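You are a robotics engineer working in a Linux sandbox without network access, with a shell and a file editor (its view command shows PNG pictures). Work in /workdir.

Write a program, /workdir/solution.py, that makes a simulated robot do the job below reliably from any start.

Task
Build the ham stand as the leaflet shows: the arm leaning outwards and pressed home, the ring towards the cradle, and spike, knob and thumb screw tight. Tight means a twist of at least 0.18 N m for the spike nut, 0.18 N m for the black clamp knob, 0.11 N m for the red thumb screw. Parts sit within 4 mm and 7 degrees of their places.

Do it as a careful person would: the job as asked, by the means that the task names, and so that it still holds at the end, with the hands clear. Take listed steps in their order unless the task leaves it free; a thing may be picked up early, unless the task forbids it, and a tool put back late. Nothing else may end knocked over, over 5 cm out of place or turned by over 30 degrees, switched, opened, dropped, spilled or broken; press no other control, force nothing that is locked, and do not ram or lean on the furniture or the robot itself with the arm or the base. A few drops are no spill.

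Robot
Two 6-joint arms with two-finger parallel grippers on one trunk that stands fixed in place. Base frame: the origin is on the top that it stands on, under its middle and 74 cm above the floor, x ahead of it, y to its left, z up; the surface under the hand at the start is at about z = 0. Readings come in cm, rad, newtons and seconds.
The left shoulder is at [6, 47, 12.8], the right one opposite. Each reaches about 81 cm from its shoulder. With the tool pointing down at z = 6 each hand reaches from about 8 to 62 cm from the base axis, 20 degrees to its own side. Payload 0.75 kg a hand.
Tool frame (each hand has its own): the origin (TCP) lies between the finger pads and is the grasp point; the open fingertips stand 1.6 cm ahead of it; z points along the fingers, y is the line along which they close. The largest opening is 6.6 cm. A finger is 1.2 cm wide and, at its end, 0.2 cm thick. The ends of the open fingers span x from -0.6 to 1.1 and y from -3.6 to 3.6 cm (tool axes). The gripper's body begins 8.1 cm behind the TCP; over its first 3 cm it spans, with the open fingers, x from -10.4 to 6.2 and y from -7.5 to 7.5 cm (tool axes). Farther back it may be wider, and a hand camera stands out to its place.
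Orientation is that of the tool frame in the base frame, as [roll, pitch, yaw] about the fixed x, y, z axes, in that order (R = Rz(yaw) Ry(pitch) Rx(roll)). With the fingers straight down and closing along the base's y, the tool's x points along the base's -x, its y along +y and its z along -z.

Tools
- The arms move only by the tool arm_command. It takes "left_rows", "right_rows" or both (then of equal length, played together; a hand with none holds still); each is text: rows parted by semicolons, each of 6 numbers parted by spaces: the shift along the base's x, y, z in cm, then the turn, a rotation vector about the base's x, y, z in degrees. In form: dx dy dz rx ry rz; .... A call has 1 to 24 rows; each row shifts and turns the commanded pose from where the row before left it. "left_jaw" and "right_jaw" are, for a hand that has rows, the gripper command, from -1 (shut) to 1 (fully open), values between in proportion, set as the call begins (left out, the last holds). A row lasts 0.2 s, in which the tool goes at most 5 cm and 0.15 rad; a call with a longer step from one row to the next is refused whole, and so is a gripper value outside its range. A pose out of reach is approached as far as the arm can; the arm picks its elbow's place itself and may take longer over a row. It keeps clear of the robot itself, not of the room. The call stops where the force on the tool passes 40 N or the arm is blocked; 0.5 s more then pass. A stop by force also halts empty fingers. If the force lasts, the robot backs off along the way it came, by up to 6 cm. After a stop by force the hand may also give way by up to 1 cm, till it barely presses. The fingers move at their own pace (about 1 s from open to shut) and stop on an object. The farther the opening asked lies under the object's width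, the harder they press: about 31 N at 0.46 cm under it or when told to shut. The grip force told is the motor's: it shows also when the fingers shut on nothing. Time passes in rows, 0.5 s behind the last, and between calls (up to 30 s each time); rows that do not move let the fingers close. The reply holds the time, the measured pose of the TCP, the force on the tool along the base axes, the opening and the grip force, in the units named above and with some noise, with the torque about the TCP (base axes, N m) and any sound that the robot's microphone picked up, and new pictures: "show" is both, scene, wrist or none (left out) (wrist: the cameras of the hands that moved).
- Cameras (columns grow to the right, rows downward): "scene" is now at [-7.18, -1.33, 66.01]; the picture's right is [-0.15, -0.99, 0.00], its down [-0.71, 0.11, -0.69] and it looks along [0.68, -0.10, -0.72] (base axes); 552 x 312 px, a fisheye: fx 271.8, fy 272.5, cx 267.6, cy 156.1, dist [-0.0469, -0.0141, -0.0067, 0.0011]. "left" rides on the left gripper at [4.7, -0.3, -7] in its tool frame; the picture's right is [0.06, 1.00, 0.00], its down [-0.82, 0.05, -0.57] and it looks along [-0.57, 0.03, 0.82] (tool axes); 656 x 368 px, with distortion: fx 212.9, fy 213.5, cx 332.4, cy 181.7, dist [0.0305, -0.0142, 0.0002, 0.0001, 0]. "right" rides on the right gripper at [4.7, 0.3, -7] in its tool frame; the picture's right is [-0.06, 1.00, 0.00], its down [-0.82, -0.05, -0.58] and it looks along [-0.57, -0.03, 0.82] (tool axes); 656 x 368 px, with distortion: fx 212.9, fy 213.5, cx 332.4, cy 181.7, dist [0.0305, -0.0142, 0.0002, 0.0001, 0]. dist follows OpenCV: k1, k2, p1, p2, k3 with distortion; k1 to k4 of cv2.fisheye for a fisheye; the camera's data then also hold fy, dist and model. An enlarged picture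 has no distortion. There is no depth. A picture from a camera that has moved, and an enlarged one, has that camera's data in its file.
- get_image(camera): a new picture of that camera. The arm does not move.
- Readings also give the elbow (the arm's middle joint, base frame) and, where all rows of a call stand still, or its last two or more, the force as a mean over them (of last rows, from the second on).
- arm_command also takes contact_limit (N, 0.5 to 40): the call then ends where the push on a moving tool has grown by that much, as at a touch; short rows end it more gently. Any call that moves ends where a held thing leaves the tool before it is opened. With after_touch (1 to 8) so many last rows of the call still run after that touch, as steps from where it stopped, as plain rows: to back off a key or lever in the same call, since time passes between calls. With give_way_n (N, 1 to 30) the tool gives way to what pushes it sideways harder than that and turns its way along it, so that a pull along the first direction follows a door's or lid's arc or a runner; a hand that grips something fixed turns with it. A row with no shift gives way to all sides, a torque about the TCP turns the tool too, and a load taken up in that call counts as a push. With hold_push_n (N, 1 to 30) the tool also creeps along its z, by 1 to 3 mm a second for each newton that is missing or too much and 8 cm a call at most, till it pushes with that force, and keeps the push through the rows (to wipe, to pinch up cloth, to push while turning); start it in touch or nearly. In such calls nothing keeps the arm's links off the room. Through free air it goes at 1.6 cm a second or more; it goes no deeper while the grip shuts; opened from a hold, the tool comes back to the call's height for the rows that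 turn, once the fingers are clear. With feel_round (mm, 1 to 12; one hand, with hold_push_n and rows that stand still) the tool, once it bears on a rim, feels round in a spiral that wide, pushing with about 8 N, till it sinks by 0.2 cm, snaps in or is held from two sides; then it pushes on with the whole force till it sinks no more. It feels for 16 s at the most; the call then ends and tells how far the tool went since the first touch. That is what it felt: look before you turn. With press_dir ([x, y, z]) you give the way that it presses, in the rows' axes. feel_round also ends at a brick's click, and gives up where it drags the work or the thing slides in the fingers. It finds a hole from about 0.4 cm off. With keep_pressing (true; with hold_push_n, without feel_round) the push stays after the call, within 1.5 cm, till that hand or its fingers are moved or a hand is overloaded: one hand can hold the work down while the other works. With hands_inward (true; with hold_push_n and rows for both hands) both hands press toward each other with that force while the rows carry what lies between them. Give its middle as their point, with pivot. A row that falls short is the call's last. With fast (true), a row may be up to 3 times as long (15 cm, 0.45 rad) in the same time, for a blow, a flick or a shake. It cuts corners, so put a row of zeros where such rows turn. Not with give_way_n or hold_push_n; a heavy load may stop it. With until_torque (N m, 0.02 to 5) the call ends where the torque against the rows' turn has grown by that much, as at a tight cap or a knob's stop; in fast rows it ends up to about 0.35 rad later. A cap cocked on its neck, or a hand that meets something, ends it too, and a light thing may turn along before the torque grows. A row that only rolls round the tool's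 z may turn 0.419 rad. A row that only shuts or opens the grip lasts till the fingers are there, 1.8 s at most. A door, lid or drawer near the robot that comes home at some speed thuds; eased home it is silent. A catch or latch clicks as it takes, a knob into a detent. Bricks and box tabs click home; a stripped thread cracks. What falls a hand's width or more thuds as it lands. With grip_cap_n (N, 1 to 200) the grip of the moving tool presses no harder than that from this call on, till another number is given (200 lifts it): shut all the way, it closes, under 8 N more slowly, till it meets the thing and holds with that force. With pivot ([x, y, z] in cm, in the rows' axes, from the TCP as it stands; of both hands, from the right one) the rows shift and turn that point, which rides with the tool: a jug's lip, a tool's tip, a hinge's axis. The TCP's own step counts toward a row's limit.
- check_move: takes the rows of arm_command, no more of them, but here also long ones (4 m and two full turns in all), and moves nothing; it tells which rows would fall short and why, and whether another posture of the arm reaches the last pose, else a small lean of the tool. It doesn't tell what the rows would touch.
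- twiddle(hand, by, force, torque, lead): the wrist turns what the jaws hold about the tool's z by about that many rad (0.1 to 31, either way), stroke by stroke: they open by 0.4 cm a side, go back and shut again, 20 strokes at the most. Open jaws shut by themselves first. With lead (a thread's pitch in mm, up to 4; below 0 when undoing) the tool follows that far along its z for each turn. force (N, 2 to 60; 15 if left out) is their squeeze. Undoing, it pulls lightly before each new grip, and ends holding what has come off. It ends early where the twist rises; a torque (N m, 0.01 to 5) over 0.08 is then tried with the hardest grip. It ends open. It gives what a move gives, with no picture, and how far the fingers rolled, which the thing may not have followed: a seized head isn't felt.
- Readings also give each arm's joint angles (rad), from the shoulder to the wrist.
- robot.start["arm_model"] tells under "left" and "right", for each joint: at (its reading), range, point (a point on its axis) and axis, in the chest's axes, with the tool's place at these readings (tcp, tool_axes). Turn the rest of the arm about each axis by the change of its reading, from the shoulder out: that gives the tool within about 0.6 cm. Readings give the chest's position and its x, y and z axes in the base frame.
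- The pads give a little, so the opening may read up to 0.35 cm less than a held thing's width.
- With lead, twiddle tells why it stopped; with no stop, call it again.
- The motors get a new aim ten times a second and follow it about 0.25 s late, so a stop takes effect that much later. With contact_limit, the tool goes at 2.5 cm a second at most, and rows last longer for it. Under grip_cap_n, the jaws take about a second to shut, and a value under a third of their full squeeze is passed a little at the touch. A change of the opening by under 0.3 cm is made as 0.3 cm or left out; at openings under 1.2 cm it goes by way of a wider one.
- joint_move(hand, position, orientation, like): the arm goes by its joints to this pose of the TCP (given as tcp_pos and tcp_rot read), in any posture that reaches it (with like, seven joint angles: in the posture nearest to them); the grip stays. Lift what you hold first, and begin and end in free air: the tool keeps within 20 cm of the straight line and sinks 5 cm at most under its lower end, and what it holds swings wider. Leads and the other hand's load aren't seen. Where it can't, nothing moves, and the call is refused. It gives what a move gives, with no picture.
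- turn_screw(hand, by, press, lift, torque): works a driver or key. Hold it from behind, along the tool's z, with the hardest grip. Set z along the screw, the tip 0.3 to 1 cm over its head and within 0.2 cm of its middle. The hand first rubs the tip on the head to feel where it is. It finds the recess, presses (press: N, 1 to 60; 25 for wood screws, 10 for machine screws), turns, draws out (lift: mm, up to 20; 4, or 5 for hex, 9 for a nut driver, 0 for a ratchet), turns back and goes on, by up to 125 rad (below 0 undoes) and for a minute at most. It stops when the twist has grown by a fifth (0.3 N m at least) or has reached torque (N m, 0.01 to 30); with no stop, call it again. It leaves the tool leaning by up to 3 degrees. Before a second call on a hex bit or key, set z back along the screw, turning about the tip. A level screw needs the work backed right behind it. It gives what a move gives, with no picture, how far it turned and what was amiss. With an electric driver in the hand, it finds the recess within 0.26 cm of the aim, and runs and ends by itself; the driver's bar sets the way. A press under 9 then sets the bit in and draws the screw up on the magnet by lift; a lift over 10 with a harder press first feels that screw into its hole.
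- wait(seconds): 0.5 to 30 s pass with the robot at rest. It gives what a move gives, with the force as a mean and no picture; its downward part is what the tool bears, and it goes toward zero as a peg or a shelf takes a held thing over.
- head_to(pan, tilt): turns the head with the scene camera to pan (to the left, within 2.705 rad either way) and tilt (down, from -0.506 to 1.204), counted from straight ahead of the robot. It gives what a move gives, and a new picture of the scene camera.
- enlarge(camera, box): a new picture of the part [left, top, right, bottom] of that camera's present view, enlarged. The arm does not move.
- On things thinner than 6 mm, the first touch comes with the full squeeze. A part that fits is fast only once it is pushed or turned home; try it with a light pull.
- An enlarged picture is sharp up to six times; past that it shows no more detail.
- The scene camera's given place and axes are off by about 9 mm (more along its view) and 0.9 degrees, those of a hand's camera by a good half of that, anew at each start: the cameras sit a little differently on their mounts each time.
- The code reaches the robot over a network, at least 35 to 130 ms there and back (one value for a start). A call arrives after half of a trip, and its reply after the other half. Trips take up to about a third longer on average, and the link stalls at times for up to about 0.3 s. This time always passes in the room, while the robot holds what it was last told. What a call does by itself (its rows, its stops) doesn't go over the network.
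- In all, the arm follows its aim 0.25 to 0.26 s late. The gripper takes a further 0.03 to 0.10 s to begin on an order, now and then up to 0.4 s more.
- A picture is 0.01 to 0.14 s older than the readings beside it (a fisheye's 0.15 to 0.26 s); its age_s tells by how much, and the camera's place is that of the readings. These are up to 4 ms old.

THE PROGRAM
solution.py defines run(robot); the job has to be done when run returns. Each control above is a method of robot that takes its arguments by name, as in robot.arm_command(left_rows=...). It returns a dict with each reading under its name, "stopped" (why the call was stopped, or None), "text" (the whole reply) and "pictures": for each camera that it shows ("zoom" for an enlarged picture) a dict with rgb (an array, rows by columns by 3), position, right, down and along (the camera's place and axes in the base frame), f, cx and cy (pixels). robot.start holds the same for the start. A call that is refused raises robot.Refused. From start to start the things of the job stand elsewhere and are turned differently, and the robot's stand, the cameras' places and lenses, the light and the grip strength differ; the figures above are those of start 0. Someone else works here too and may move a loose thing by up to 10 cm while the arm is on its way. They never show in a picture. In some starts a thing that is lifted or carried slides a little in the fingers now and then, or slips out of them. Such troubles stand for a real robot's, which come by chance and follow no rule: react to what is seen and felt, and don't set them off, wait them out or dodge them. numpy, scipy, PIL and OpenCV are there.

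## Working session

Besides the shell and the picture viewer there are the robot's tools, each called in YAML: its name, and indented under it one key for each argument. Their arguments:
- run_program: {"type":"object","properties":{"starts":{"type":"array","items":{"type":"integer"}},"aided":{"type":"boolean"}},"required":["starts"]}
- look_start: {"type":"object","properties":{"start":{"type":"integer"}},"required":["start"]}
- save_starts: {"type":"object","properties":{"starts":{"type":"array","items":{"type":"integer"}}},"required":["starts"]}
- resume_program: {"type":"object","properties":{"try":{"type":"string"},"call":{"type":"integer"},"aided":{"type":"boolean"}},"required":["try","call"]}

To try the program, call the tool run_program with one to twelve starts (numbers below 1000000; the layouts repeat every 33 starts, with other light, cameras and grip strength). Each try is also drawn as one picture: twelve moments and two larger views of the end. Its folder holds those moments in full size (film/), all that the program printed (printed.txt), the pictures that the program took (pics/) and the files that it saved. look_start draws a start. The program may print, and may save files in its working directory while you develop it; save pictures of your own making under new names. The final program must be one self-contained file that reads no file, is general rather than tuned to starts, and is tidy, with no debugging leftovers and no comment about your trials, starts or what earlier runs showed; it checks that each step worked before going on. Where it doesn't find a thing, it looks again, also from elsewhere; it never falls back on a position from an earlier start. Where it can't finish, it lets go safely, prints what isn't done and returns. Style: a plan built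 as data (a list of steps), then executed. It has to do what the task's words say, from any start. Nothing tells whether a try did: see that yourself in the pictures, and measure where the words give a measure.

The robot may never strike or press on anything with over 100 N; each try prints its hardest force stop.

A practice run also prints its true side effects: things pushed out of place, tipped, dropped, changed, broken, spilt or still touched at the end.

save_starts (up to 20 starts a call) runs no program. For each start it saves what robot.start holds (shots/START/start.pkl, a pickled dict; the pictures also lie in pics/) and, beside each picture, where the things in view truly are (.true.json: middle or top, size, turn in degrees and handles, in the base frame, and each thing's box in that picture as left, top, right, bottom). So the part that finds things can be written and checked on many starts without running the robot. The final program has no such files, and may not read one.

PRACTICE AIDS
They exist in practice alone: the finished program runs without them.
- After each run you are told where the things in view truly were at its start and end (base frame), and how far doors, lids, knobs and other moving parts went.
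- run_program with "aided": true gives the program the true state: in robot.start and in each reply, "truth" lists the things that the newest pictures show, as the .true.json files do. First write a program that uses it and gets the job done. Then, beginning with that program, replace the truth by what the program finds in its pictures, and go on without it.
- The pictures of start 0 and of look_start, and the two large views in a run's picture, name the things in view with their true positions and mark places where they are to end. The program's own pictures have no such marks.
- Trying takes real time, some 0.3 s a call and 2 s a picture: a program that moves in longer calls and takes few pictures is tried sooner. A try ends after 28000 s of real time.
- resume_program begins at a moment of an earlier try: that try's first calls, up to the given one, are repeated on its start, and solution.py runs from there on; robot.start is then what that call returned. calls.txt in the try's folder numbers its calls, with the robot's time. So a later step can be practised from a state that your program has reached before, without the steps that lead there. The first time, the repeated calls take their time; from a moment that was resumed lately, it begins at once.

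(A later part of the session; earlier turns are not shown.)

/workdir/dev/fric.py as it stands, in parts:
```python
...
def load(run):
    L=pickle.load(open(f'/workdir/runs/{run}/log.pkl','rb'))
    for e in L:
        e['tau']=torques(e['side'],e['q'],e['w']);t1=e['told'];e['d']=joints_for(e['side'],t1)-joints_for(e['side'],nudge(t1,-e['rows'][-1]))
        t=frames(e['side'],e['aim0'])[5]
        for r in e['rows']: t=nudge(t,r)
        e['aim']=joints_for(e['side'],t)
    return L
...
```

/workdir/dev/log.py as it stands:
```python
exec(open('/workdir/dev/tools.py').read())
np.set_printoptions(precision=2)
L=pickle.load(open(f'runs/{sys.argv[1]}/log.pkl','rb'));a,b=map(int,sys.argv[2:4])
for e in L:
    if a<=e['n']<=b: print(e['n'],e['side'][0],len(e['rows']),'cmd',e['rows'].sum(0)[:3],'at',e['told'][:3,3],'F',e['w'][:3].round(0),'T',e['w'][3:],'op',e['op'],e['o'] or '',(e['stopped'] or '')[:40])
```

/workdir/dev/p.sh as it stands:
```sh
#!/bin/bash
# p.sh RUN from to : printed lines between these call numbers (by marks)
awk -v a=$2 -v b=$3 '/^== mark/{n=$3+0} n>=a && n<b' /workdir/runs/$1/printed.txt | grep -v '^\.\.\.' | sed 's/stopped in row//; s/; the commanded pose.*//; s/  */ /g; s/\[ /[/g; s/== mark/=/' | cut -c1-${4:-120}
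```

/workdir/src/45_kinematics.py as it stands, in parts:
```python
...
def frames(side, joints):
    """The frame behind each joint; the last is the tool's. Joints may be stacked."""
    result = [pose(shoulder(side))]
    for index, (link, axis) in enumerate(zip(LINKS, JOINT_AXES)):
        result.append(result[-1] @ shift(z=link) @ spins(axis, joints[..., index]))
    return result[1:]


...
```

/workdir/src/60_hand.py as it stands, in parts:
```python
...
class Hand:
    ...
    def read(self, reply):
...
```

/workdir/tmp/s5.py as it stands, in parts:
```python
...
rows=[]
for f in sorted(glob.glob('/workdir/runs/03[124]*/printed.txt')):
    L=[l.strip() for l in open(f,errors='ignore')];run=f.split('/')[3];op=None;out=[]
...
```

```bash
cd /workdir && python dev/log.py 038_start142 197 220 | cut -c1-200; grep -h "nut through" runs/03*/printed.txt | tr -d '[]' | awk '{printf "%s/%s ", $7, $16}'; echo; grep -h "knob through" runs/03*/printed.txt | tr -d '[]' | awk '{printf "%s/%s ", $7, $16}'; echo; grep -h "screw through" runs/03*/printed.txt | tr -d '[]' | awk '{printf "%s:%s/%s ", $4, $7, $16}'; echo; grep -E "does not go" runs/03*/printed.txt | sed 's/runs\///; s/\/printed.txt//' | cut -c1-80
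```

```text
197 l 6 cmd [ 2.1  -2.83  9.48] at [31.85 33.39 13.16] F [-6.  5. -5.] T [-0.18 -0.19  0.01] op 2.44  
198 l 16 cmd [  3.5  -29.94  -0.08] at [35.52  3.39 12.86] F [-9. 14. -5.] T [-0.31 -0.09 -0.08] op 2.44  
199 l 3 cmd [-1.59 -3.13 -4.1 ] at [33.88  0.1   9.16] F [ 1. -3.  4.] T [0.22 0.17 0.01] op 2.44  
201 l 2 cmd [ 0.36 -2.02  0.2 ] at [34.32 -1.55  8.96] F [-10.  17.  -3.] T [-0.28 -0.17 -0.03] op 2.44  
202 l 1 cmd [ 0.14 -0.39 -0.16] at [34.46 -1.9   8.8 ] F [-9. 18. -2.] T [-0.04 -0.12 -0.01] op 2.44  
203 l 1 cmd [-0.12  0.31  1.15] at [34.32 -1.74  8.27] F [ 13. -23.   0.] T [0.27 0.08 0.02] op 2.44  
204 l 1 cmd [ 0.34 -0.08  0.85] at [34.44 -1.84  8.94] F [ 1. -1. -7.] T [-0.34 -0.12 -0.05] op 2.44  
205 l 1 cmd [-0.28  0.17 -2.6 ] at [34.34 -1.74  8.23] F [-8. 11. -1.] T [-0.02 -0.34  0.01] op 2.46  
206 l 1 cmd [ 0.1  -0.24  0.89] at [34.46 -1.91  8.92] F [-10.  19.  -4.] T [-0.3  -0.09 -0.04] op 2.44  
207 l 5 cmd [-0.04  0.17 -0.04] at [34.38 -1.92  8.21] F [ 11. -22.   4.] T [0.37 0.19 0.03] op 2.44  
208 l 2 cmd [-0.14 -0.29  2.41] at [34.38 -1.92  9.72] F [  7. -12.  -2.] T [0.18 0.05 0.  ] op 2.42  
209 l 3 cmd [-0.39  2.35 -2.63] at [33.89  0.11  8.42] F [  6. -10.   2.] T [0.2  0.17 0.  ] op 2.42  
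211 l 2 cmd [ 0.32 -2.03  0.82] at [34.36 -1.49  9.57] F [-8. 17. -3.] T [ 0.05 -0.06 -0.01] op 2.44  
212 l 1 cmd [ 0.05 -0.37 -0.13] at [34.4  -2.07  9.43] F [-10.  19.  -4.] T [-0.19 -0.2   0.03] op 2.42  
213 l 1 cmd [0.11 0.7  1.15] at [34.32 -1.85  9.32] F [ 12. -22.   0.] T [-0.21 -0.01 -0.01] op 2.42  
214 l 1 cmd [ 0.02  0.12 -0.05] at [34.32 -1.62  9.43] F [ 12. -22.   2.] T [0.23 0.14 0.04] op 2.42  
215 l 1 cmd [ 0.02 -0.39 -1.45] at [34.5  -1.83  9.3 ] F [-10.  17.  -2.] T [-0.07 -0.15 -0.01] op 2.42  
216 l 1 cmd [-0.31  0.28  1.28] at [34.33 -1.6   9.36] F [ 13. -24.   3.] T [0.11 0.19 0.04] op 2.42  
217 l 4 cmd [ 0.03 -0.04 -2.82] at [34.42 -1.83  9.23] F [  6. -12.  16.] T [0.26 0.15 0.02] op 2.42  
218 l 2 cmd [ 0.15 -0.29  4.08] at [34.28 -1.7  10.04] F [-1. -1. -6.] T [-0.25 -0.1  -0.02] op 2.42  
219 l 9 cmd [3.11 5.1  2.08] at [37.41  3.22 12.39] F [ 14. -20.   3.] T [0.19 0.14 0.04] op 2.42  
220 l 16 cmd [ 3.29  9.93 -3.56] at [40.79 13.1  10.86] F [ 2. -2.  4.] T [0.21 0.16 0.  ] op 2.42  
0.84/8.7 0.75/13.3 0.76/13.8 0.77/12.5 0.75/12.5 0.81/12.7 0.75/11.0 0.82/17.9 0.74/8.8 0.84/17.8 0.82/13.4 0.82/9.4 0.78/11.9 0.73/14.3 0.89/7.6 0.79/13.9 0.77/13.0 0.8/15.5 0.86/13.3 0.8/7.0 0.81/12.8 0.79/12.8 0.83/12.5 0.83/10.0 0.81/12.4 0.81/11.4 0.84/12.9 0.81/13.5 0.83/6.3 0.79/15.3 0.79/16.7 0.8/13.4 0.83/13.8 0.85/3.8 0.87/14.3 0.8/19.2 0.98/4.4 1.35/16.3 0.8/2.6 0.77/13.0 0.83/9.1 0.82/12.4 0.83/12.8 0.85/13.3 0.78/19.2 0.86/2.2 
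0.6/13.4 0.77/7.6 0.76/12.7 0.75/6.7 0.93/9.8 0.82/8.8 0.73/12.8 0.79/8.0 0.75/6.8 0.8/15.4 0.77/4.1 0.88/7.9 0.68/15.3 0.74/13.0 0.81/8.9 0.75/14.8 1.02/16.9 0.74/12.8 0.61/1.8 0.72/6.8 0.83/14.6 0.8/14.3 0.84/13.3 0.77/6.9 0.74/13.9 0.64/9.8 0.73/14.0 0.78/15.7 0.76/11.7 0.76/14.4 0.75/12.2 0.8/13.7 
1.05:0.96/5.2 1.05:0.82/8.1 1.05:0.72/7.9 1.05:0.54/7.7 1.05:0.55/3.7 1.05:0.78/6.0 1.05:0.5/4.5 1.05:0.74/6.4 1.87:1.66/9.1 1.87:1.66/8.4 1.87:1.74/9.6 1.87:1.75/12.4 1.87:1.74/10.7 1.87:1.75/11.2 1.87:1.75/10.0 1.87:1.73/10.8 1.87:1.74/10.0 1.05:0.74/4.9 1.05:0.45/3.9 1.87:1.75/10.3 1.87:1.74/8.8 1.87:1.77/11.6 1.87:1.72/8.7 1.87:1.77/9.3 1.87:1.4/2.8 1.05:0.77/6.9 1.05:0.7/5.6 1.05:0.71/7.6 1.05:0.8/7.1 1.05:0.77/6.8 1.05:0.53/5.9 1.05:0.87/5.4 1.05:0.53/5.1 1.05:0.75/6.8 1.05:0.34/5.0 1.05:0.6/5.6 1.05:0.86/6.7 1.05:0.72/6.7 1.05:0.58/4.7 1.05:0.74/5.5 1.05:0.92/7.1 1.05:0.71/5.2 1.05:0.42/7.5 1.05:0.88/3.5 1.05:0.79/3.6 
031_start49:fit: the screw does not go onto the ring
031_start49:calls 831 real 2007 s | 399:washer has slipped out of fingers | 719:
031_start60:fit: the knob does not go onto the arm
031_start60:calls 934 real 2031 s | 136:dish is not where it should be | 570:kno
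032_start66:fit: the arm does not go onto the base
032_start66:calls 760 real 2258 s | 82:spacer is not where it should be | 294:ar
032_start83:fit: the screw does not go onto the holder
032_start83:fit: the screw does not go onto the holder
032_start83:fit: the screw does not go onto the holder
032_start83:recover: the screw does not go onto the holder
032_start83:fit: the screw does not go onto the holder
032_start83:fit: the screw does not go onto the holder
032_start83:recover: the screw does not go onto the holder
032_start83:fit: the screw does not go onto the holder
032_start83:fit: the screw does not go onto the holder
032_start83:calls 837 real 2473 s | GAVE UP at ('fit', 'screw') | 77:dish is not
032_start88:fit: the screw does not go onto the holder
032_start88:fit: the screw does not go onto the holder
032_start88:fit: the screw does not go onto the holder
032_start88:recover: the screw does not go onto the holder
032_start88:fit: the screw does not go onto the holder
032_start88:calls 1036 real 2727 s | 175:base does not come within reach | 336:n
034_start107:fit: the knob does not go onto the arm
034_start107:calls 1999 real 4221 s | 362:ring is not where it should be | 541:r
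034_start117:fit: the ring does not go onto the arm
034_start117:calls 1342 real 3065 s | GAVE UP at ('fit', 'ring') | 542:ring does
034_start129:fit: the arm does not go onto the base
034_start129:fit: the ring does not go onto the arm
034_start129:fit: the ring does not go onto the arm
034_start129:calls 2022 real 3944 s | GAVE UP at ('fit', 'ring') | 403:arm does 
038_start142:fit: the nut does not go onto the base
038_start142:fit: the nut does not go onto the base
038_start142:calls 1037 real 2948 s | 165:nut has slipped out of fingers | 208:n
038_start145:fit: the dish does not go onto the base
038_start145:calls 702 real 2379 s | 79:dish does not go onto base
```

```bash
cd /workdir && cat src/45_kinematics.py | sed -n 1,75p; python - <<'E'
import pickle, numpy as np
np.set_printoptions(precision=3,suppress=True)
for e in pickle.load(open('runs/038_start142/log.pkl','rb')):
    if 201<=e['n']<=207: print(e['n'], e['q'], e['goal'])
E
```

```text
# ---------------------------------------------------------------- kinematics
# Joints: pan, shoulder, elbow, forearm roll, wrist bend, tool roll. At zero the arm points straight up.

SIDES = {'left': 1, 'right': -1}
JOINT_AXES = (Z, Y, Y, Z, Y, Z)
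UPPER_ARM, FOREARM, WRIST = 30.585, 30.0, 20.0
LINKS = (0.0, 0.0, UPPER_ARM, FOREARM, 0.0, WRIST)
LOWEST = np.array([-2.2, -1.45, 0.33, -1.9, 0.3, -2.95])
HIGHEST = np.array([2.2, 1.36, 2.8, 1.9, 2.13, 2.95])
LENS = shift(4.7, 0, -7)


def shoulder(side):
    return np.array([6.0, 47.0 * SIDES[side], 12.8])


def spins(axis, angles):
    """Poses turned about one axis by each of the angles."""
    angles = np.asarray(angles, float)[..., None, None]
    skew = np.pad(np.cross(np.eye(3), axis), (0, 1))
    return np.eye(4) + np.sin(angles) * skew + (1 - np.cos(angles)) * (skew @ skew)


def frames(side, joints):
    """The frame behind each joint; the last is the tool's. Joints may be stacked."""
    result = [pose(shoulder(side))]
    for index, (link, axis) in enumerate(zip(LINKS, JOINT_AXES)):
        result.append(result[-1] @ shift(z=link) @ spins(axis, joints[..., index]))
    return result[1:]


def joints_for(side, tools):
    """The joints that give a tool pose, elbow up. Poses may be stacked."""
    wrist = tools[..., :3, 3] - WRIST * tools[..., :3, 2] - shoulder(side)
    pan = np.arctan2(wrist[..., 1], wrist[..., 0])
    cosine = (np.sum(wrist ** 2, axis=-1) - UPPER_ARM ** 2 - FOREARM ** 2) / (2 * UPPER_ARM * FOREARM)
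    elbow = np.arccos(np.clip(cosine, -1, 1))
    lift = (np.arctan2(np.hypot(wrist[..., 0], wrist[..., 1]), wrist[..., 2])
            - np.arctan2(FOREARM * np.sin(elbow), UPPER_ARM + FOREARM * np.cos(elbow)))
    rest = spins(Y, -lift - elbow) @ spins(Z, -pan) @ tools
    return np.stack([pan, lift, elbow, np.arctan2(rest[..., 1, 2], rest[..., 0, 2]),
                     np.arccos(np.clip(rest[..., 2, 2], -1, 1)),
                     np.arctan2(rest[..., 2, 1], -rest[..., 2, 0])], axis=-1)


def leeway(joints):
    """How far the joints are from the nearest end of their range; below zero they are beyond it."""
    return np.minimum(joints - LOWEST, HIGHEST - joints).min(axis=-1)


def arm_chain(side, joints):
    """The chain from the table to the true tool, with the errors of foot, joints and wrist."""
    chain = [pose(shoulder(side)), side + ' foot']
    for index, (link, axis) in enumerate(zip(LINKS, JOINT_AXES)):
        chain += [side + ' play'] * (index == 5)
        chain += [shift(z=link) @ spins(axis, joints[..., index]), f'{side} {index}']
    return chain


# The hand in its tool frame. A finger's sections: z, far x, near x, inner y, outer y (from the pad).
WIDEST, TIP, PAD_X = 6.6, 1.6, 0.2
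FINGER = ((-8.1, -2.6, 1.4, 0.9, 4.2), (-4.0, -2.25, 2.3, 0.55, 3.3), (TIP, -0.55, 0.9, 0.0, 0.2))
PALM = loft([oblong(9, 8, -24), oblong(16.8, 15, -15, -2.0), oblong(16.8, 15, -11, -2.0), oblong(10.6, 15, -8.1, 0.9)])
CAMERA = loft([oblong(3.0, 4.4, -8.1, 4.9), oblong(1.6, 4.4, -6.8, 5.0)])
FINGER_LINES = np.array([
    [(0.83, 0.0, 1.57), (-0.18, 0.0, 1.57)], [(0.83, 0.0, 1.57), (0.83, 0.18, 1.57)],
    [(-0.18, 0.0, 1.57), (-2.5, 0.647, -4.83)], [(0.83, 0.0, 1.57), (1.708, 0.57, -3.23)],
    [(0.83, 0.176, 1.57), (1.486, 1.961, -2.03)], [(2.243, 1.1, -4.13), (2.307, 2.0, -4.13)]])


def finger_edges(opening):
    lines = FINGER_LINES + Y * opening / 2
    return wire(np.r_[lines, lines * [1, -1, 1]])
201 [-1.061  0.998  0.587  0.052  1.532 -2.987] [-1.062  1.008  0.565  0.05   1.539 -2.99 ]
202 [-1.062  1.015  0.561  0.051  1.536 -2.989] [-1.062  1.008  0.575  0.05   1.529 -2.99 ]
203 [-1.062  1.012  0.585  0.05   1.523 -2.988] [-1.062  1.008  0.579  0.05   1.524 -2.99 ]
204 [-1.062  1.005  0.575  0.053  1.527 -2.993] [-1.062  1.008  0.579  0.05   1.525 -2.99 ]
205 [-1.06   1.008  0.594  0.045  1.513 -2.986] [-1.062  1.008  0.579  0.05   1.525 -2.99 ]
206 [-1.063  1.012  0.563  0.055  1.535 -2.989] [-1.062  1.008  0.579  0.05   1.525 -2.99 ]
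207 [-1.062  0.999  0.611  0.047  1.489 -2.99 ] [-1.062  1.01   0.608  0.05   1.494 -2.989]
```

```bash
cd /workdir && python - <<'E'
import pickle, numpy as np, glob
np.set_printoptions(precision=3,suppress=True)
s=pickle.load(open('shots/0/start.pkl','rb'))
m=s['arm_model']['left']
print([ (j['range']) for j in (m['joints'] if 'joints' in m else m)])
LO=np.array([-2.2, -1.45, 0.33, -1.9, 0.3, -2.95]); HI=np.array([2.2, 1.36, 2.8, 1.9, 2.13, 2.95])
import collections
c=collections.Counter(); mx=np.zeros(6); mn=np.ones(6)
for f in glob.glob('runs/038_*/log.pkl'):
    for e in pickle.load(open(f,'rb')):
        mx=np.maximum(mx,e['q']); mn=np.minimum(mn,e['q'])
        if len(e['rows'])==1 and e['opening'] is None and not e['o'] and np.abs(e['rows'][0][:3]).max()>0.05:
            l=np.minimum(e['goal']-LO,HI-e['goal']); c[(int(l.argmin()), bool(l.min()<-0.02))]+=1
        if 'hop' in e['o']: c['hop']+=1
print(c, mn, mx)
E
cat src/70_survey.py
```

```text
# ---------------------------------------------------------------- finding things

def soft(value, low, high):
    return np.clip((value - low) / (high - low), 0, 1).astype(np.float32)


def grown(mask, pixels):
    return cv2.dilate(mask, cv2.getStructuringElement(cv2.MORPH_ELLIPSE, (2 * pixels + 1,) * 2))


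@dataclass
class Sighting:
    name: str
    place: np.ndarray
    score: float


class Chart(View):
    """Pictures taken from one point, redrawn as a single view straight down onto the table."""

    def __init__(self, views, low, high, scale=8):
        eye, self.scale = views[0].eye, scale       # pixels for each cm
        x, y = (np.arange(top, bottom, -1 / scale) for top, bottom in zip(high, low))
        ground = np.dstack([*np.meshgrid(x, y, indexing='ij'), np.zeros((len(x), len(y)))])
        rgb, self.seen = np.zeros(ground.shape, np.uint8), np.zeros(ground.shape[:2], bool)
        for view in views:
            pixels = view.project(ground)
            inside = view.inside(pixels, 1) & (unit(ground - eye) @ view.camera[:3, 2] > 0.47)
            rgb[inside] = view.sample(pixels, view.rgb)[inside]
            self.seen |= inside
        super().__init__(dict(rgb=rgb, f=eye[2] * self.scale, cx=(high[1] - eye[1]) * self.scale,
                              cy=(high[0] - eye[0]) * self.scale, position=eye, right=-Y, down=-X, along=-Z))
        self.source, self.mount = views[0].source, views[0].mount + [inv(views[0].camera) @ self.camera]
        self.sort_colours(np.zeros_like(self.seen))

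    def sort_colours(self, slate):
        """Notes how much each pixel has of each colour, as it stands out from the green table or the base's slate."""
        logs = np.log(cv2.GaussianBlur(self.rgb.astype(np.float32), (0, 0), 1.3) + 6)
        tone = np.dstack([logs[..., 0] - logs[..., 1], logs[..., 2] - logs[..., 1], logs.mean(axis=2)])
        lit = tone[self.seen & (tone[..., 2] > np.log(50))]
        green = -np.maximum(lit[:, 0] + lit[:, 1], 2 * lit[:, 0] + lit[:, 1] / 3)
        red, blue, light = (tone - np.median(lit[green > np.percentile(green, 96) - 0.1], axis=0)).transpose(2, 0, 1)
        other = np.max([soft(red + blue, 0.06, 0.2), soft(red, 0.15, 0.3), soft(light, -0.9, -1.3)], axis=0)
        bare = (1 - other) * self.seen
        around = cv2.blur(bare * light, (9 * self.scale,) * 2) / (cv2.blur(bare, (9 * self.scale,) * 2) + 0.02)
        other = np.maximum(other, 0.8 * soft(light - around, -0.3, -0.55))
        if slate.any():
            other[slate] = soft(np.abs(tone[slate] - np.median(tone[slate], axis=0)).max(axis=1), 0.25, 0.5)
        gold = soft(red, 0.2, 0.35) * soft(blue + 0.25 * red, -0.1, -0.3)
        scarlet = soft(red, 0.5, 0.8) * (1 - gold)
        grey = other * (1 - gold) * (1 - scarlet)
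        self.slate = slate
        self.colours = {'any': other, 'gold': gold, 'red': scarlet, 'grey': grey,
                        'black': grey * soft(light, -0.7, -1.1), 'pale': other * soft(light, -0.6, -0.3)}

    def point(self, pixel, height=0.0):
        """Where the ray through a pixel has this height."""
        ray = self.camera[:3, :3] @ np.r_[(pixel - self.middle) / self.focal, 1]
        return self.eye + ray * (height - self.eye[2]) / ray[2]

    def behind(self, shapes):
        """The pixels that these shapes cover or nearly cover."""
        return grown(np.max([self.silhouette(shape) for shape in shapes], axis=0), int(0.6 * self.scale))

    def table_top(self):
        """The top of the table, as a flat box."""
        bare = cv2.morphologyEx(np.uint8(self.seen & (self.colours['any'] < 0.3)), cv2.MORPH_OPEN, np.ones((15, 15)))
        patches = cv2.findContours(bare, cv2.RETR_EXTERNAL, cv2.CHAIN_APPROX_SIMPLE)[0]
        areas = [cv2.contourArea(patch) for patch in patches]
        outline = np.vstack([patch for patch, area in zip(patches, areas) if area > 0.3 * max(areas)])
        corners = np.array([self.point(pixel) for pixel in cv2.boxPoints(cv2.minAreaRect(outline))])
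        frame = pose(corners.mean(axis=0), rot(Z * wrap(heading(corners[1] - corners[0]), np.pi / 2)))
        return box(*np.ptp(apply(inv(frame), corners), axis=0)[:2], -1, 0, frame=frame)

    def spots(self, kind, free, count):
        """The pixels round which there is the most of a kind's colour."""
        width = kind.shape.radius * self.scale / 2
        small = cv2.resize(self.colours[kind.colour] * free, None, fx=0.25, fy=0.25, interpolation=cv2.INTER_AREA)
        density = cv2.GaussianBlur(small, (0, 0), width / 4)
        rows, columns = np.nonzero((density == grown(density, int(width / 2))) & (density > 0.15))
        return [np.array([columns[index], rows[index]]) * 4 + 1.5 for index in np.argsort(-density[rows, columns])[:count]]

    def overlay(self, kind, guess, other, free):
        """Slides a pose to where its silhouette agrees best with what stands out from the table."""
        middle = apply(guess, kind.shape.centre)
        pixels = self.project(apply(guess, kind.shape.points))
        slack = int((0.6 * kind.shape.radius + 0.8 * max(0.0, middle[2] - 5)) * self.scale) + 4
        low, size = pixels.min(axis=0).astype(int) - self.scale, np.ptp(pixels, axis=0).astype(int) + 2 * self.scale + 1
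        inside = self.silhouette(kind.shape.moved(guess), low, tuple(size[::-1])).astype(np.float32)
        rows, columns = (np.arange(low[axis] - slack, low[axis] + size[axis] + slack) for axis in (1, 0))
        common, covered, seen, around = (
            cv2.matchTemplate(image.take(rows, 0, mode='clip').take(columns, 1, mode='clip'), mask, cv2.TM_CCORR)
            for image, mask in ((other * self.colours[kind.colour], inside), (other, inside), (free, inside),
                                (other, grown(inside, self.scale - 1) - inside)))
        agreement = (common + 2 * covered) / 3 / (np.maximum(seen, min(0.6 * inside.sum(), 140 * self.scale ** 2)) + around)
        row, column = np.unravel_index(agreement.argmax(), agreement.shape)
        moved = self.point(self.project(middle) + [column - slack, row - slack], middle[2])
        return agreement.max(), common[row, column] / max(seen[row, column], 1), pose(moved - middle) @ guess

    def sightings(self, name, free, blockers, strayed):
        """The likeliest places of a thing among the free pixels. One that has strayed may well lie in a rare way."""
        kind, result = KINDS[name], []
        other, radius = self.colours['any'] * free, kind.shape.radius
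        for pixel, up in product(self.spots(kind, free, 3 if radius > 12 else 7), kind.rests):
            floor = shift(z=PLATE_TOP * self.slate[int(pixel[1]) - 1, int(pixel[0]) - 1])
            height = apply(floor @ kind.rest(up), kind.shape.centre)[2]
            poses = [floor @ kind.rest(up, self.point(pixel, height)[:2], yaw) for yaw in kind.yaws(up, np.pi / 12)]
            overlays = sorted((self.overlay(kind, guess, other, free) for guess in poses), key=lambda overlay: -overlay[0])
            guesses = [guess for agreement, colour, guess in overlays[:4]
                       if agreement > max(0.38, overlays[0][0] - 0.15) and colour > 0.4]
            if strayed and guesses:
                guesses += seek(kind.shape, poses, self, 0.6 * radius, blockers, 2)
            for guess in guesses:
                place, _, support = fit(kind.shape, guess, spread((1, 1, 0.7), (0.03, 0.03, 0.2)), [self],
                                        blockers=blockers, reach=self.scale / 2 + radius / 2)
                middle = apply(place, kind.shape.centre)
                place = floor @ kind.settled(pose(self.point(self.project(middle), height) - middle) @ place)
                rarity = (0.08 if strayed else 0.2) * (up is not kind.rests[0])
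                result.append(Sighting(name, place, self.overlay(kind, place, other, free)[0] + support - rarity))
        return result


BY_SIZE = (('leaflet',), ('base',), ('holder', 'arm', 'dish', 'cradle', 'ring'), ('spacer', 'knob', 'washer', 'screw'),
           ('nut',))


def recognise(world, eyes, chart, least, refuted):
    """Lays the things that the world lacks into it, as far as the chart shows them with the least score.

    Returns the sightings that fell short of it."""
    hints = []
    for group in BY_SIZE:
        names = [name for name in group if name not in world.carrier]
        if not names:
            continue
        frame, half, _ = world.table
        top = block(*2 * half[:2] - (1.5 if 'leaflet' in names else 5), -0.1, 0).moved(frame @ shift(z=0.5))
        top = eyes.aimed(chart).silhouette(top) * chart.seen
        blockers = world.shapes(without=None) + ROBOT_SHAPES
        strayed, slate = names[0] in world.last_seen, np.zeros_like(chart.seen)
        if strayed and 'base' in world.carrier:
            slate = chart.silhouette(block(37.4, 14.4, PLATE_TOP - 0.01, PLATE_TOP).moved(world.place('base'))) * chart.seen
            slate = slate > chart.behind(world.shapes(without='base') + [FITTINGS.moved(world.place('base'))])
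        chart.sort_colours(slate)
        free, taken = np.float32(slate | (top > chart.behind(blockers))), np.zeros_like(top)
        found = [sighting for name in names for sighting in chart.sightings(name, free, blockers, strayed)]
        for sighting in sorted(found, key=lambda sighting: -sighting.score):
            mask = chart.silhouette(KINDS[sighting.name].shape.moved(sighting.place))
            doubted = any(name == sighting.name and np.linalg.norm(point - sighting.place[:3, 3]) < 4
                          for name, point in refuted)
            if sighting.name in world.carrier or sighting.score < 0.85 or (mask & taken).sum() > 0.3 * mask.sum():
                continue
            taken |= mask
            if sighting.score > least + 0.2 * doubted:
                world.lay(sighting.name, sighting.place, 2.0, 3 * DEG)
                eyes.anchor(chart, sighting)
            else:
                hints.append(sighting)
    return hintsTraceback (most recent call last):
  File "<stdin>", line 5, in <module>
TypeError: string indices must be integers, not 'str'
```

```bash
cd /workdir && python - <<'E'
import pickle, numpy as np, glob
np.set_printoptions(precision=3,suppress=True)
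s=pickle.load(open('shots/0/start.pkl','rb'))
print(str(s['arm_model']['left'])[:1200])
LO=np.array([-2.2, -1.45, 0.33, -1.9, 0.3, -2.95]); HI=np.array([2.2, 1.36, 2.8, 1.9, 2.13, 2.95])
import collections
c=collections.Counter(); mx=np.zeros(6); mn=np.ones(6)
for f in glob.glob('runs/038_*/log.pkl'):
    for e in pickle.load(open(f,'rb')):
        mx=np.maximum(mx,e['q']); mn=np.minimum(mn,e['q'])
        if len(e['rows'])==1 and e['opening'] is None and not e['o'] and np.abs(e['rows'][0][:3]).max()>0.05:
            l=np.minimum(e['goal']-LO,HI-e['goal']); c[(int(l.argmin()), bool(l.min()<-0.02))]+=1
        if 'hop' in e['o']: c['hop']+=1
print(c, mn, mx)
E
dev/p.sh 038_start143 0 135 200 | grep -E "chart|find" | head -40; dev/p.sh 038_start145 60 100 170 | head -30;  dev/p.sh 038_start134 370 400 170 | head
```

```text
{'at': [0.88174, 0.15656, 0.0, 1.27461, 0.0, 1.72578, 0.87668], 'range': [[-3.05433, 3.05433], [-1.81514, 1.22173], [0.0, 0.0], [0.03491, 3.10669], [-3.05433, 3.05433], [-1.8326, 2.19911], [-3.05433, 3.05433]], 'point': [[6.0, 47.0, -4.8], [6.0, 47.0, 0.0], [6.0, 47.0, 0.0], [12.71, 38.85, 28.71], [25.31, 23.56, 31.49], [31.6, 15.92, 32.88], [31.5, 16.04, 22.4]], 'axis': [[0.0, 0.0, -1.0], [0.7719, 0.6357, 0.0], [0.0, 0.0, 0.0], [0.7719, 0.6357, 0.0], [-0.6296, 0.7644, -0.139], [0.7719, 0.6357, 0.0], [0.0098, -0.0119, 0.9999]], 'slides': [False, False, False, False, False, False, False], 'tcp': [31.41, 16.15, 12.91], 'tool_axes': [[-0.9999, 0.0044, 0.0091], [0.0045, 0.9999, 0.0119], [-0.009, 0.0119, -0.9999]]}
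Counter({'hop': 1229, (4, False): 261, (1, False): 122, (2, False): 86, (5, False): 36, (5, True): 20, (0, False): 9}) [-2.105 -0.9    0.313 -1.54   0.302 -3.058] [1.578 1.182 2.526 1.686 2.117 2.955]
leaflet 1.80; base 1.82; holder 1.84; cradle 1.63; arm 1.60; dish 1.53; ring 1.51; knob 1.69; spacer 1.59; screw 1.56; nut 1.26; #3 chart scene leaflet[63.3 -6.5 13.2] base[35.8 -14.6 3.3] holder[43.7
= 44: begin find_all
 #12 chart scene MISSING ['washer'] []
 #14 chart right MISSING ['washer'] []
 #16 chart left MISSING ['washer'] []
 #18 chart right MISSING ['washer'] []
 #19 chart left MISSING ['washer'] []
 #21 chart right MISSING ['washer'] []
 #23 chart left MISSING ['washer'] []
 #25 chart right MISSING ['washer'] []
 #26 chart left MISSING ['washer'] []
 #28 chart right MISSING ['washer'] []
 #30 chart left MISSING ['washer'] []
 #32 chart right MISSING ['washer'] []
 #33 chart left MISSING ['washer'] []
find_all: the washer is nowhere to be seen
= 117: begin find_all
 #34 chart scene MISSING ['washer'] []
 #36 chart right MISSING ['washer'] []
 #38 chart left MISSING ['washer'] []
washer 1.46; #40 chart right washer[16.7 -55.8 0.4] MISSING [] []
= 63: pick dish
dish plan l(b 27, 3 t 1) 0s
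 #15 left dish sup 0.69 surp 0.7 d [-0.04 -0. 0. ] [-0. 0.2 -0. ]
 #15 left base sup 0.69 surp 1.7 d [0.05 0.16 -0.06] [0.1 0. -0.2]
 dish through gate 4.25 [-0.1 -0.05 3.58] axis [0. 0.1] yaw 75.2 F [0.1, -2.2, 3.3] op 0.15
 dish through gate 3.16 [-0.13 0.01 2.49] axis [-0.1 -0.1] yaw 74.9 F [1.9, -1.8, 3.4] op 0.15
 dish down [-0.13 0.05 0.39] axis [-0.1 -0.3] yaw 75.1 F [0.4, -1.6, 16.1] op 0.15
 dish felt [-0.12 -0.01 0.32] axis [-1. -0.5] yaw 74.2 F [8.5, -17.3, 7.6] op 0.15
 dish down [-0.18 -0.04 0.32] axis [0.1 -0. ] yaw 74.6 F [-2.8, 9.4, 15.1] op 0.18
fit: the dish does not go onto the base
= 80: begin fit dish
dish plan l(b 27, 3 t 1) 0s
 #16 left dish sup 0.74 surp 1.4 d [0.03 -0.12 -0.25] [-2.2 -0.7 -0.6]
 #16 left base sup 0.69 surp 0.5 d [-0.01 0.06 -0.05] [-0. 0. -0.]
 dish through gate 4.25 [0.01 0.02 3.68] axis [0.1 0. ] yaw 74.8 F [1.0, -1.4, 3.5] op 0.15
 dish through gate 3.16 [-0.05 -0.04 2.6 ] axis [0.2 0.2] yaw 74.7 F [1.3, -1.4, 3.3] op 0.15
 dish down [-0.06 -0.06 0.14] axis [0.1 0.1] yaw 74.7 F [1.8, -4.7, 10.0] op 0.15
 #17 left dish sup 0.83 surp 1.0 d [-0.08 0.08 0.07] [0.4 0.2 -0. ]
= 99: let_go dish
= 99: begin fit spacer
spacer plan l(33, 37 t 0) l(b 31, 6 t 1) 13s
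 #18 left spacer sup 0.71 surp 1.7 d [0.08 -0.13 -0.12] [-0. -1.1 0.2]
 #19 left spacer sup 0.70 surp 1.4 d [-0.04 -0. -0.02] [0. -0.3 -0.5]
 #20 left spacer sup 0.64 surp 0.9 d [0.06 0.05 0.03] [0.3 -0.5 1.7]
= 372: begin fit ring
ring plan r(31,-39 t15) r(13, 12 t15) l(13, 12 t 5) l(a 33, 15 t 5) 0s
 #64 right ring sup 0.03 surp 0.3 d [-0.03 -0.02 -0.03] [-0. -0. 0.]
 #64 right ring WARY sup 0.39 surp 6.5 d [2.13 -4.36 0.12] [-3. 0.3 -6.3]
fit: the ring is not where it should be
= 377: begin find_all
ring 1.59; #65 chart right ring[33.4 -47.8 4.3] MISSING [] []
= 380: begin fit ring
ring plan r(34,-45 t 0) r(17,-15 t 0) l(17,-15 t25) l(a 33, 15 t25) 0s
 #66 right ring sup 0.77 surp 0.8 d [0.03 -0.01 0.09] [-0.2 -0.1 -0.1]
```

```bash
cd /workdir && cat dev/tools.py | head -60; cat dev/plantest.py; python - <<'E'
import pickle, numpy as np, glob
exec(''.join(open(f).read() for f in sorted(glob.glob('src/*.py'))))
np.set_printoptions(precision=2,suppress=True)
for e in pickle.load(open('runs/038_start149/log.pkl','rb')):
    if e['n'] in (301,303,305,319,322): print(e['n'], frames(e['side'],e['q'])[5][:3].T.ravel())
E
```

```text
import glob,pickle,sys,json,time
for f in sorted(glob.glob('/workdir/src/*.py')): exec(compile(open(f).read(),f,'exec'))
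np.set_printoptions(precision=3, suppress=True, linewidth=200)
def draw(view,items,k=1,gamma=0.7,crop=None,blockers=()):
    im=(255*(view.rgb[...,::-1]/255.)**gamma).astype('uint8');im=cv2.resize(im,None,fx=k,fy=k,interpolation=cv2.INTER_CUBIC)
    allp=[]
    for i,(s,p) in enumerate(items):
        pts,_=view.outline(s,p,blockers,count=500);u=(view.project(apply(p,pts))+.5)*k-.5;allp.append(u)
        for a in u: cv2.circle(im,(int(round(a[0]*16)),int(round(a[1]*16))),10,[(255,255,0),(255,0,255),(0,255,255),(0,255,0)][i%4],-1,cv2.LINE_AA,4)
    if crop is not None and len(np.vstack(allp)):
        u=np.vstack(allp);lo=np.maximum(u.min(0)-crop,0).astype(int);hi=(u.max(0)+crop).astype(int);im=im[lo[1]:hi[1],lo[0]:hi[0]]
    return im
def sheet(name,ims,cols,h=None):
    if h: ims=[cv2.resize(i,(max(1,int(i.shape[1]*h/i.shape[0])),h),interpolation=cv2.INTER_AREA if h<i.shape[0] else cv2.INTER_CUBIC) for i in ims]
    rows=[]
    for k in range(0,len(ims),cols):
        H=max(i.shape[0] for i in ims[k:k+cols]);rows.append(np.hstack([np.pad(i,((0,H-i.shape[0]),(0,2),(0,0))) for i in ims[k:k+cols]]))
    W=max(r.shape[1] for r in rows);cv2.imwrite(name,np.vstack([np.pad(r,((0,2),(0,W-r.shape[1]),(0,0))) for r in rows]))
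def label(im,t,y=14):
    cv2.putText(im,t,(3,y),0,0.45,(0,0,0),3);cv2.putText(im,t,(3,y),0,0.45,(0,255,255),1);return im
def close(n,run='006_start0'): return View(pickle.load(open(f'/workdir/runs/{run}/{n}.pkl','rb'))[0])
def ortho(view,plane,x0,x1,y0,y1,k=60,gamma=.6):
    """picture rectified onto the xy plane of a pose, with a cm grid"""
    xs=np.arange(x0,x1,1/k);ys=np.arange(y1,y0,-1/k);g=np.stack(np.meshgrid(xs,ys),-1);P=apply(plane,np.dstack([g,0*g[...,0]]))
    im=(255*(view.sample(view.project(P),view.rgb)[...,::-1]/255.)**gamma).astype('uint8').copy()
    for x in range(int(np.ceil(x0)),int(x1)+1):
        for y in range(int(np.ceil(y0)),int(y1)+1): cv2.drawMarker(im,(int(round((x-x0)*k)),int(round((y1-y)*k))),(255,255,0),0,7)
        cv2.putText(im,str(x),(int((x-x0)*k)-4,12),0,.4,(0,255,255),1)
    for y in range(int(np.ceil(y0)),int(y1)+1): cv2.putText(im,str(y),(2,int((y1-y)*k)+4),0,.4,(0,255,255),1)
    return im
def unjpg(a): return cv2.imdecode(a,1) if a.ndim<3 else a
def saved(f):
    d=pickle.load(open(f,'rb'));c=d['camera']
    v=View(dict(rgb=unjpg(d['rgb']),f=d['focal'][0],fy=d['focal'][1],cx=d['middle'][0],cy=d['middle'][1],dist=d['dist'],model='fisheye' if d['fisheye'] else '',position=c[:3,3],right=c[:3,0],down=c[:3,1],along=c[:3,2]))
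    w=World();w.joints=d['joints'];w.openings=d['openings'];w.carrier=d['carrier'];w.place=lambda n:d['places'][n]
    return v,d,w
def truth(s): return {t['name'].split()[-1]: t for c in ('scene', 'left', 'right') for t in json.load(open(f'/workdir/shots/{s % 33}/pics/000_{c}.true.json'))['things']}
class FakeEyes(Eyes):
    def __init__(self,w): self.world=w
def load_chart(f):
    d=pickle.load(open(f,'rb'));w=World();w.__dict__.update(d['world']);w.belief.__dict__.update(d['belief']);c=Chart.__new__(Chart);c.__dict__.update(d['chart']);c.rgb=unjpg(c.rgb);c.smooth=cv2.GaussianBlur(c.rgb.astype(np.float32),(0,0),.8);c.seen=c.seen if c.seen.ndim==2 else np.unpackbits(c.seen)[:c.width*c.height].reshape(c.height,-1)>0;c.sort_colours(np.zeros_like(c.seen))
    return w,FakeEyes(w),c
def load_mark(f):
    d=pickle.load(open(f'/workdir/runs/{f}.pkl','rb'));w=World();w.__dict__.update(d['world']);w.belief.__dict__.update(d['belief'])
    w.seats={n:SEATS[n] if s<0 else LODGINGS[n][s] for n,s in w.seats.items()};return w
def scatter(x,y,c=None,xr=None,yr=None,title='',W=290,H=260):
    im=np.full((H,W,3),255,'uint8');xr=xr or (x.min(),x.max());yr=yr or (y.min(),y.max());c=np.zeros(len(x)) if c is None else c
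    P=[(200,0,0),(0,150,0),(0,0,220),(0,160,200),(180,0,180),(180,160,0),(0,0,0),(120,120,120)]
    f=lambda a,b:(int((a-xr[0])/(xr[1]-xr[0])*(W-30)+25),int(H-15-(b-yr[0])/(yr[1]-yr[0])*(H-32)))
    for t in np.linspace(*yr,5): cv2.line(im,f(xr[0],t),f(xr[1],t),(220,220,220));cv2.putText(im,'%.3g'%t,(0,f(0,t)[1]+3),0,.33,(0,0,0))
    for t in np.linspace(*xr,5): cv2.putText(im,'%.3g'%t,(f(t,0)[0]-12,H-3),0,.33,(0,0,0))
    for a,b,k in zip(x,y,c): cv2.circle(im,f(a,b),1,P[int(k)%8],-1)
    cv2.putText(im,title,(25,11),0,.4,(0,0,0));return im
exec(open('/workdir/dev/tools.py').read())
def world_of(s):
    w=World();T=truth(s);T.setdefault('leaflet',dict(centre=[66,-20,0],yaw=-90,tilt=0));h=T['holder']['centre']
    w.stand_at(box(85,135,-1,0,frame=shift(h[0]-7,h[1]+30.5)))
    for n,t in T.items():
        k=KINDS[n];up=Z if t['tilt']<45 else k.rests[0] if n=='screw' else Y
        w.lay(n,k.rest(up,np.array(t['centre'][:2])-(n=='leaflet')*np.array([2,0]),t['yaw']*DEG+(n=='leaflet')*np.pi/2),.3,2*DEG)
    return w
def show(h):
    t=h.berth.place@h.spin@h.grasp.tool
    return '%s(%s%.0f,%.0f t%.0f)'%(h.side[0],h.berth.seat.carrier[0]+' ' if h.berth.seat else '',*t[:2,3],np.degrees(np.arccos(np.clip(-t[2,2],-1,1))))
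def draw_base(w,s):
    for k in range(4):
        sp=spare_reach(w.place('base'))
        if sp.min()>1.0: print(s,'ok',sp.round(1),flush=True);return
        t0=time.time()
        d=plan_drag(w,[])
        if not d: print(s,sp.round(1),'NODRAG');return
        print(s,sp.round(1),'drag',d.handle[0],(apply(d.path[-1],d.handle)-apply(d.path[0],d.handle))[:2].round(),'%.0f'%(gap(d.path[-1],d.path[0])[5]/DEG),show(d.hold),d.in_the_way,'%.0fs'%(time.time()-t0),end=' ')
        for n in d.in_the_way:
            avoid=[box(44,21,0,3,frame=p) for p in d.path]+elbow_room(d.path[-1])
            H=plan_holds(w,n,table_berths(w,n,[w.place(n)[2,:3]],avoid),avoid);w.lay(n,H[-1].berth.place,.3,.03);print(n,len(H),end=' ')
        w.lay('base',d.path[-1],.3,.03)
def assemble(w,s):
    out=[];t0=time.time()
    for n in SEATS:
        if hemmed_in(w,n):
            avoid=elbow_room(w.place('base'))+w.boxes(n);H=plan_holds(w,n,table_berths(w,n,[w.place(n)[2,:3]],avoid),avoid);w.lay(n,H[-1].berth.place,.3,.03);out.append('HEMMED '+n+' %d'%hemmed_in(w,n))
    out.append('%.0fs'%(time.time()-t0))
    for n,seat in SEATS.items():
        try:
            H=plan_holds(w,n,[seat_berth(w,seat)]+[seat_berth(w,x,2) for x in INLETS.get(n,[])]);r='%s:%d'%(n[:2],len(H)//2) if not V else n+' '+' '.join(show(h) for h in H)+'\n'
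        except Trouble as e: r=n+':FAIL'
        out.append(r);w.seat(n,seat)
    print(s,*out,'%.0fs'%(time.time()-t0),flush=True)
if __name__=='__main__':
    V='v' in sys.argv[1]
    for s in map(int,sys.argv[2:]):
        w=world_of(s);draw_base(w,s)
        if 'a' in sys.argv[1]: assemble(w,s)
301 [  0.19   0.71  -0.68   0.96  -0.27  -0.01  -0.19  -0.65  -0.73  10.
 -17.59   5.93]
303 [  0.15   0.7   -0.7    0.98  -0.22  -0.01  -0.16  -0.68  -0.72   9.17
 -19.92   5.93]
305 [  0.12   0.71  -0.69   0.98  -0.2   -0.03  -0.16  -0.67  -0.72   9.02
 -19.64   5.83]
319 [  0.05   0.61  -0.79   0.99  -0.11  -0.02  -0.1   -0.78  -0.61   7.31
 -22.09  10.54]
322 [  0.05   0.62  -0.78   0.99  -0.1   -0.02  -0.09  -0.78  -0.62   7.68
 -23.42   4.17]
```

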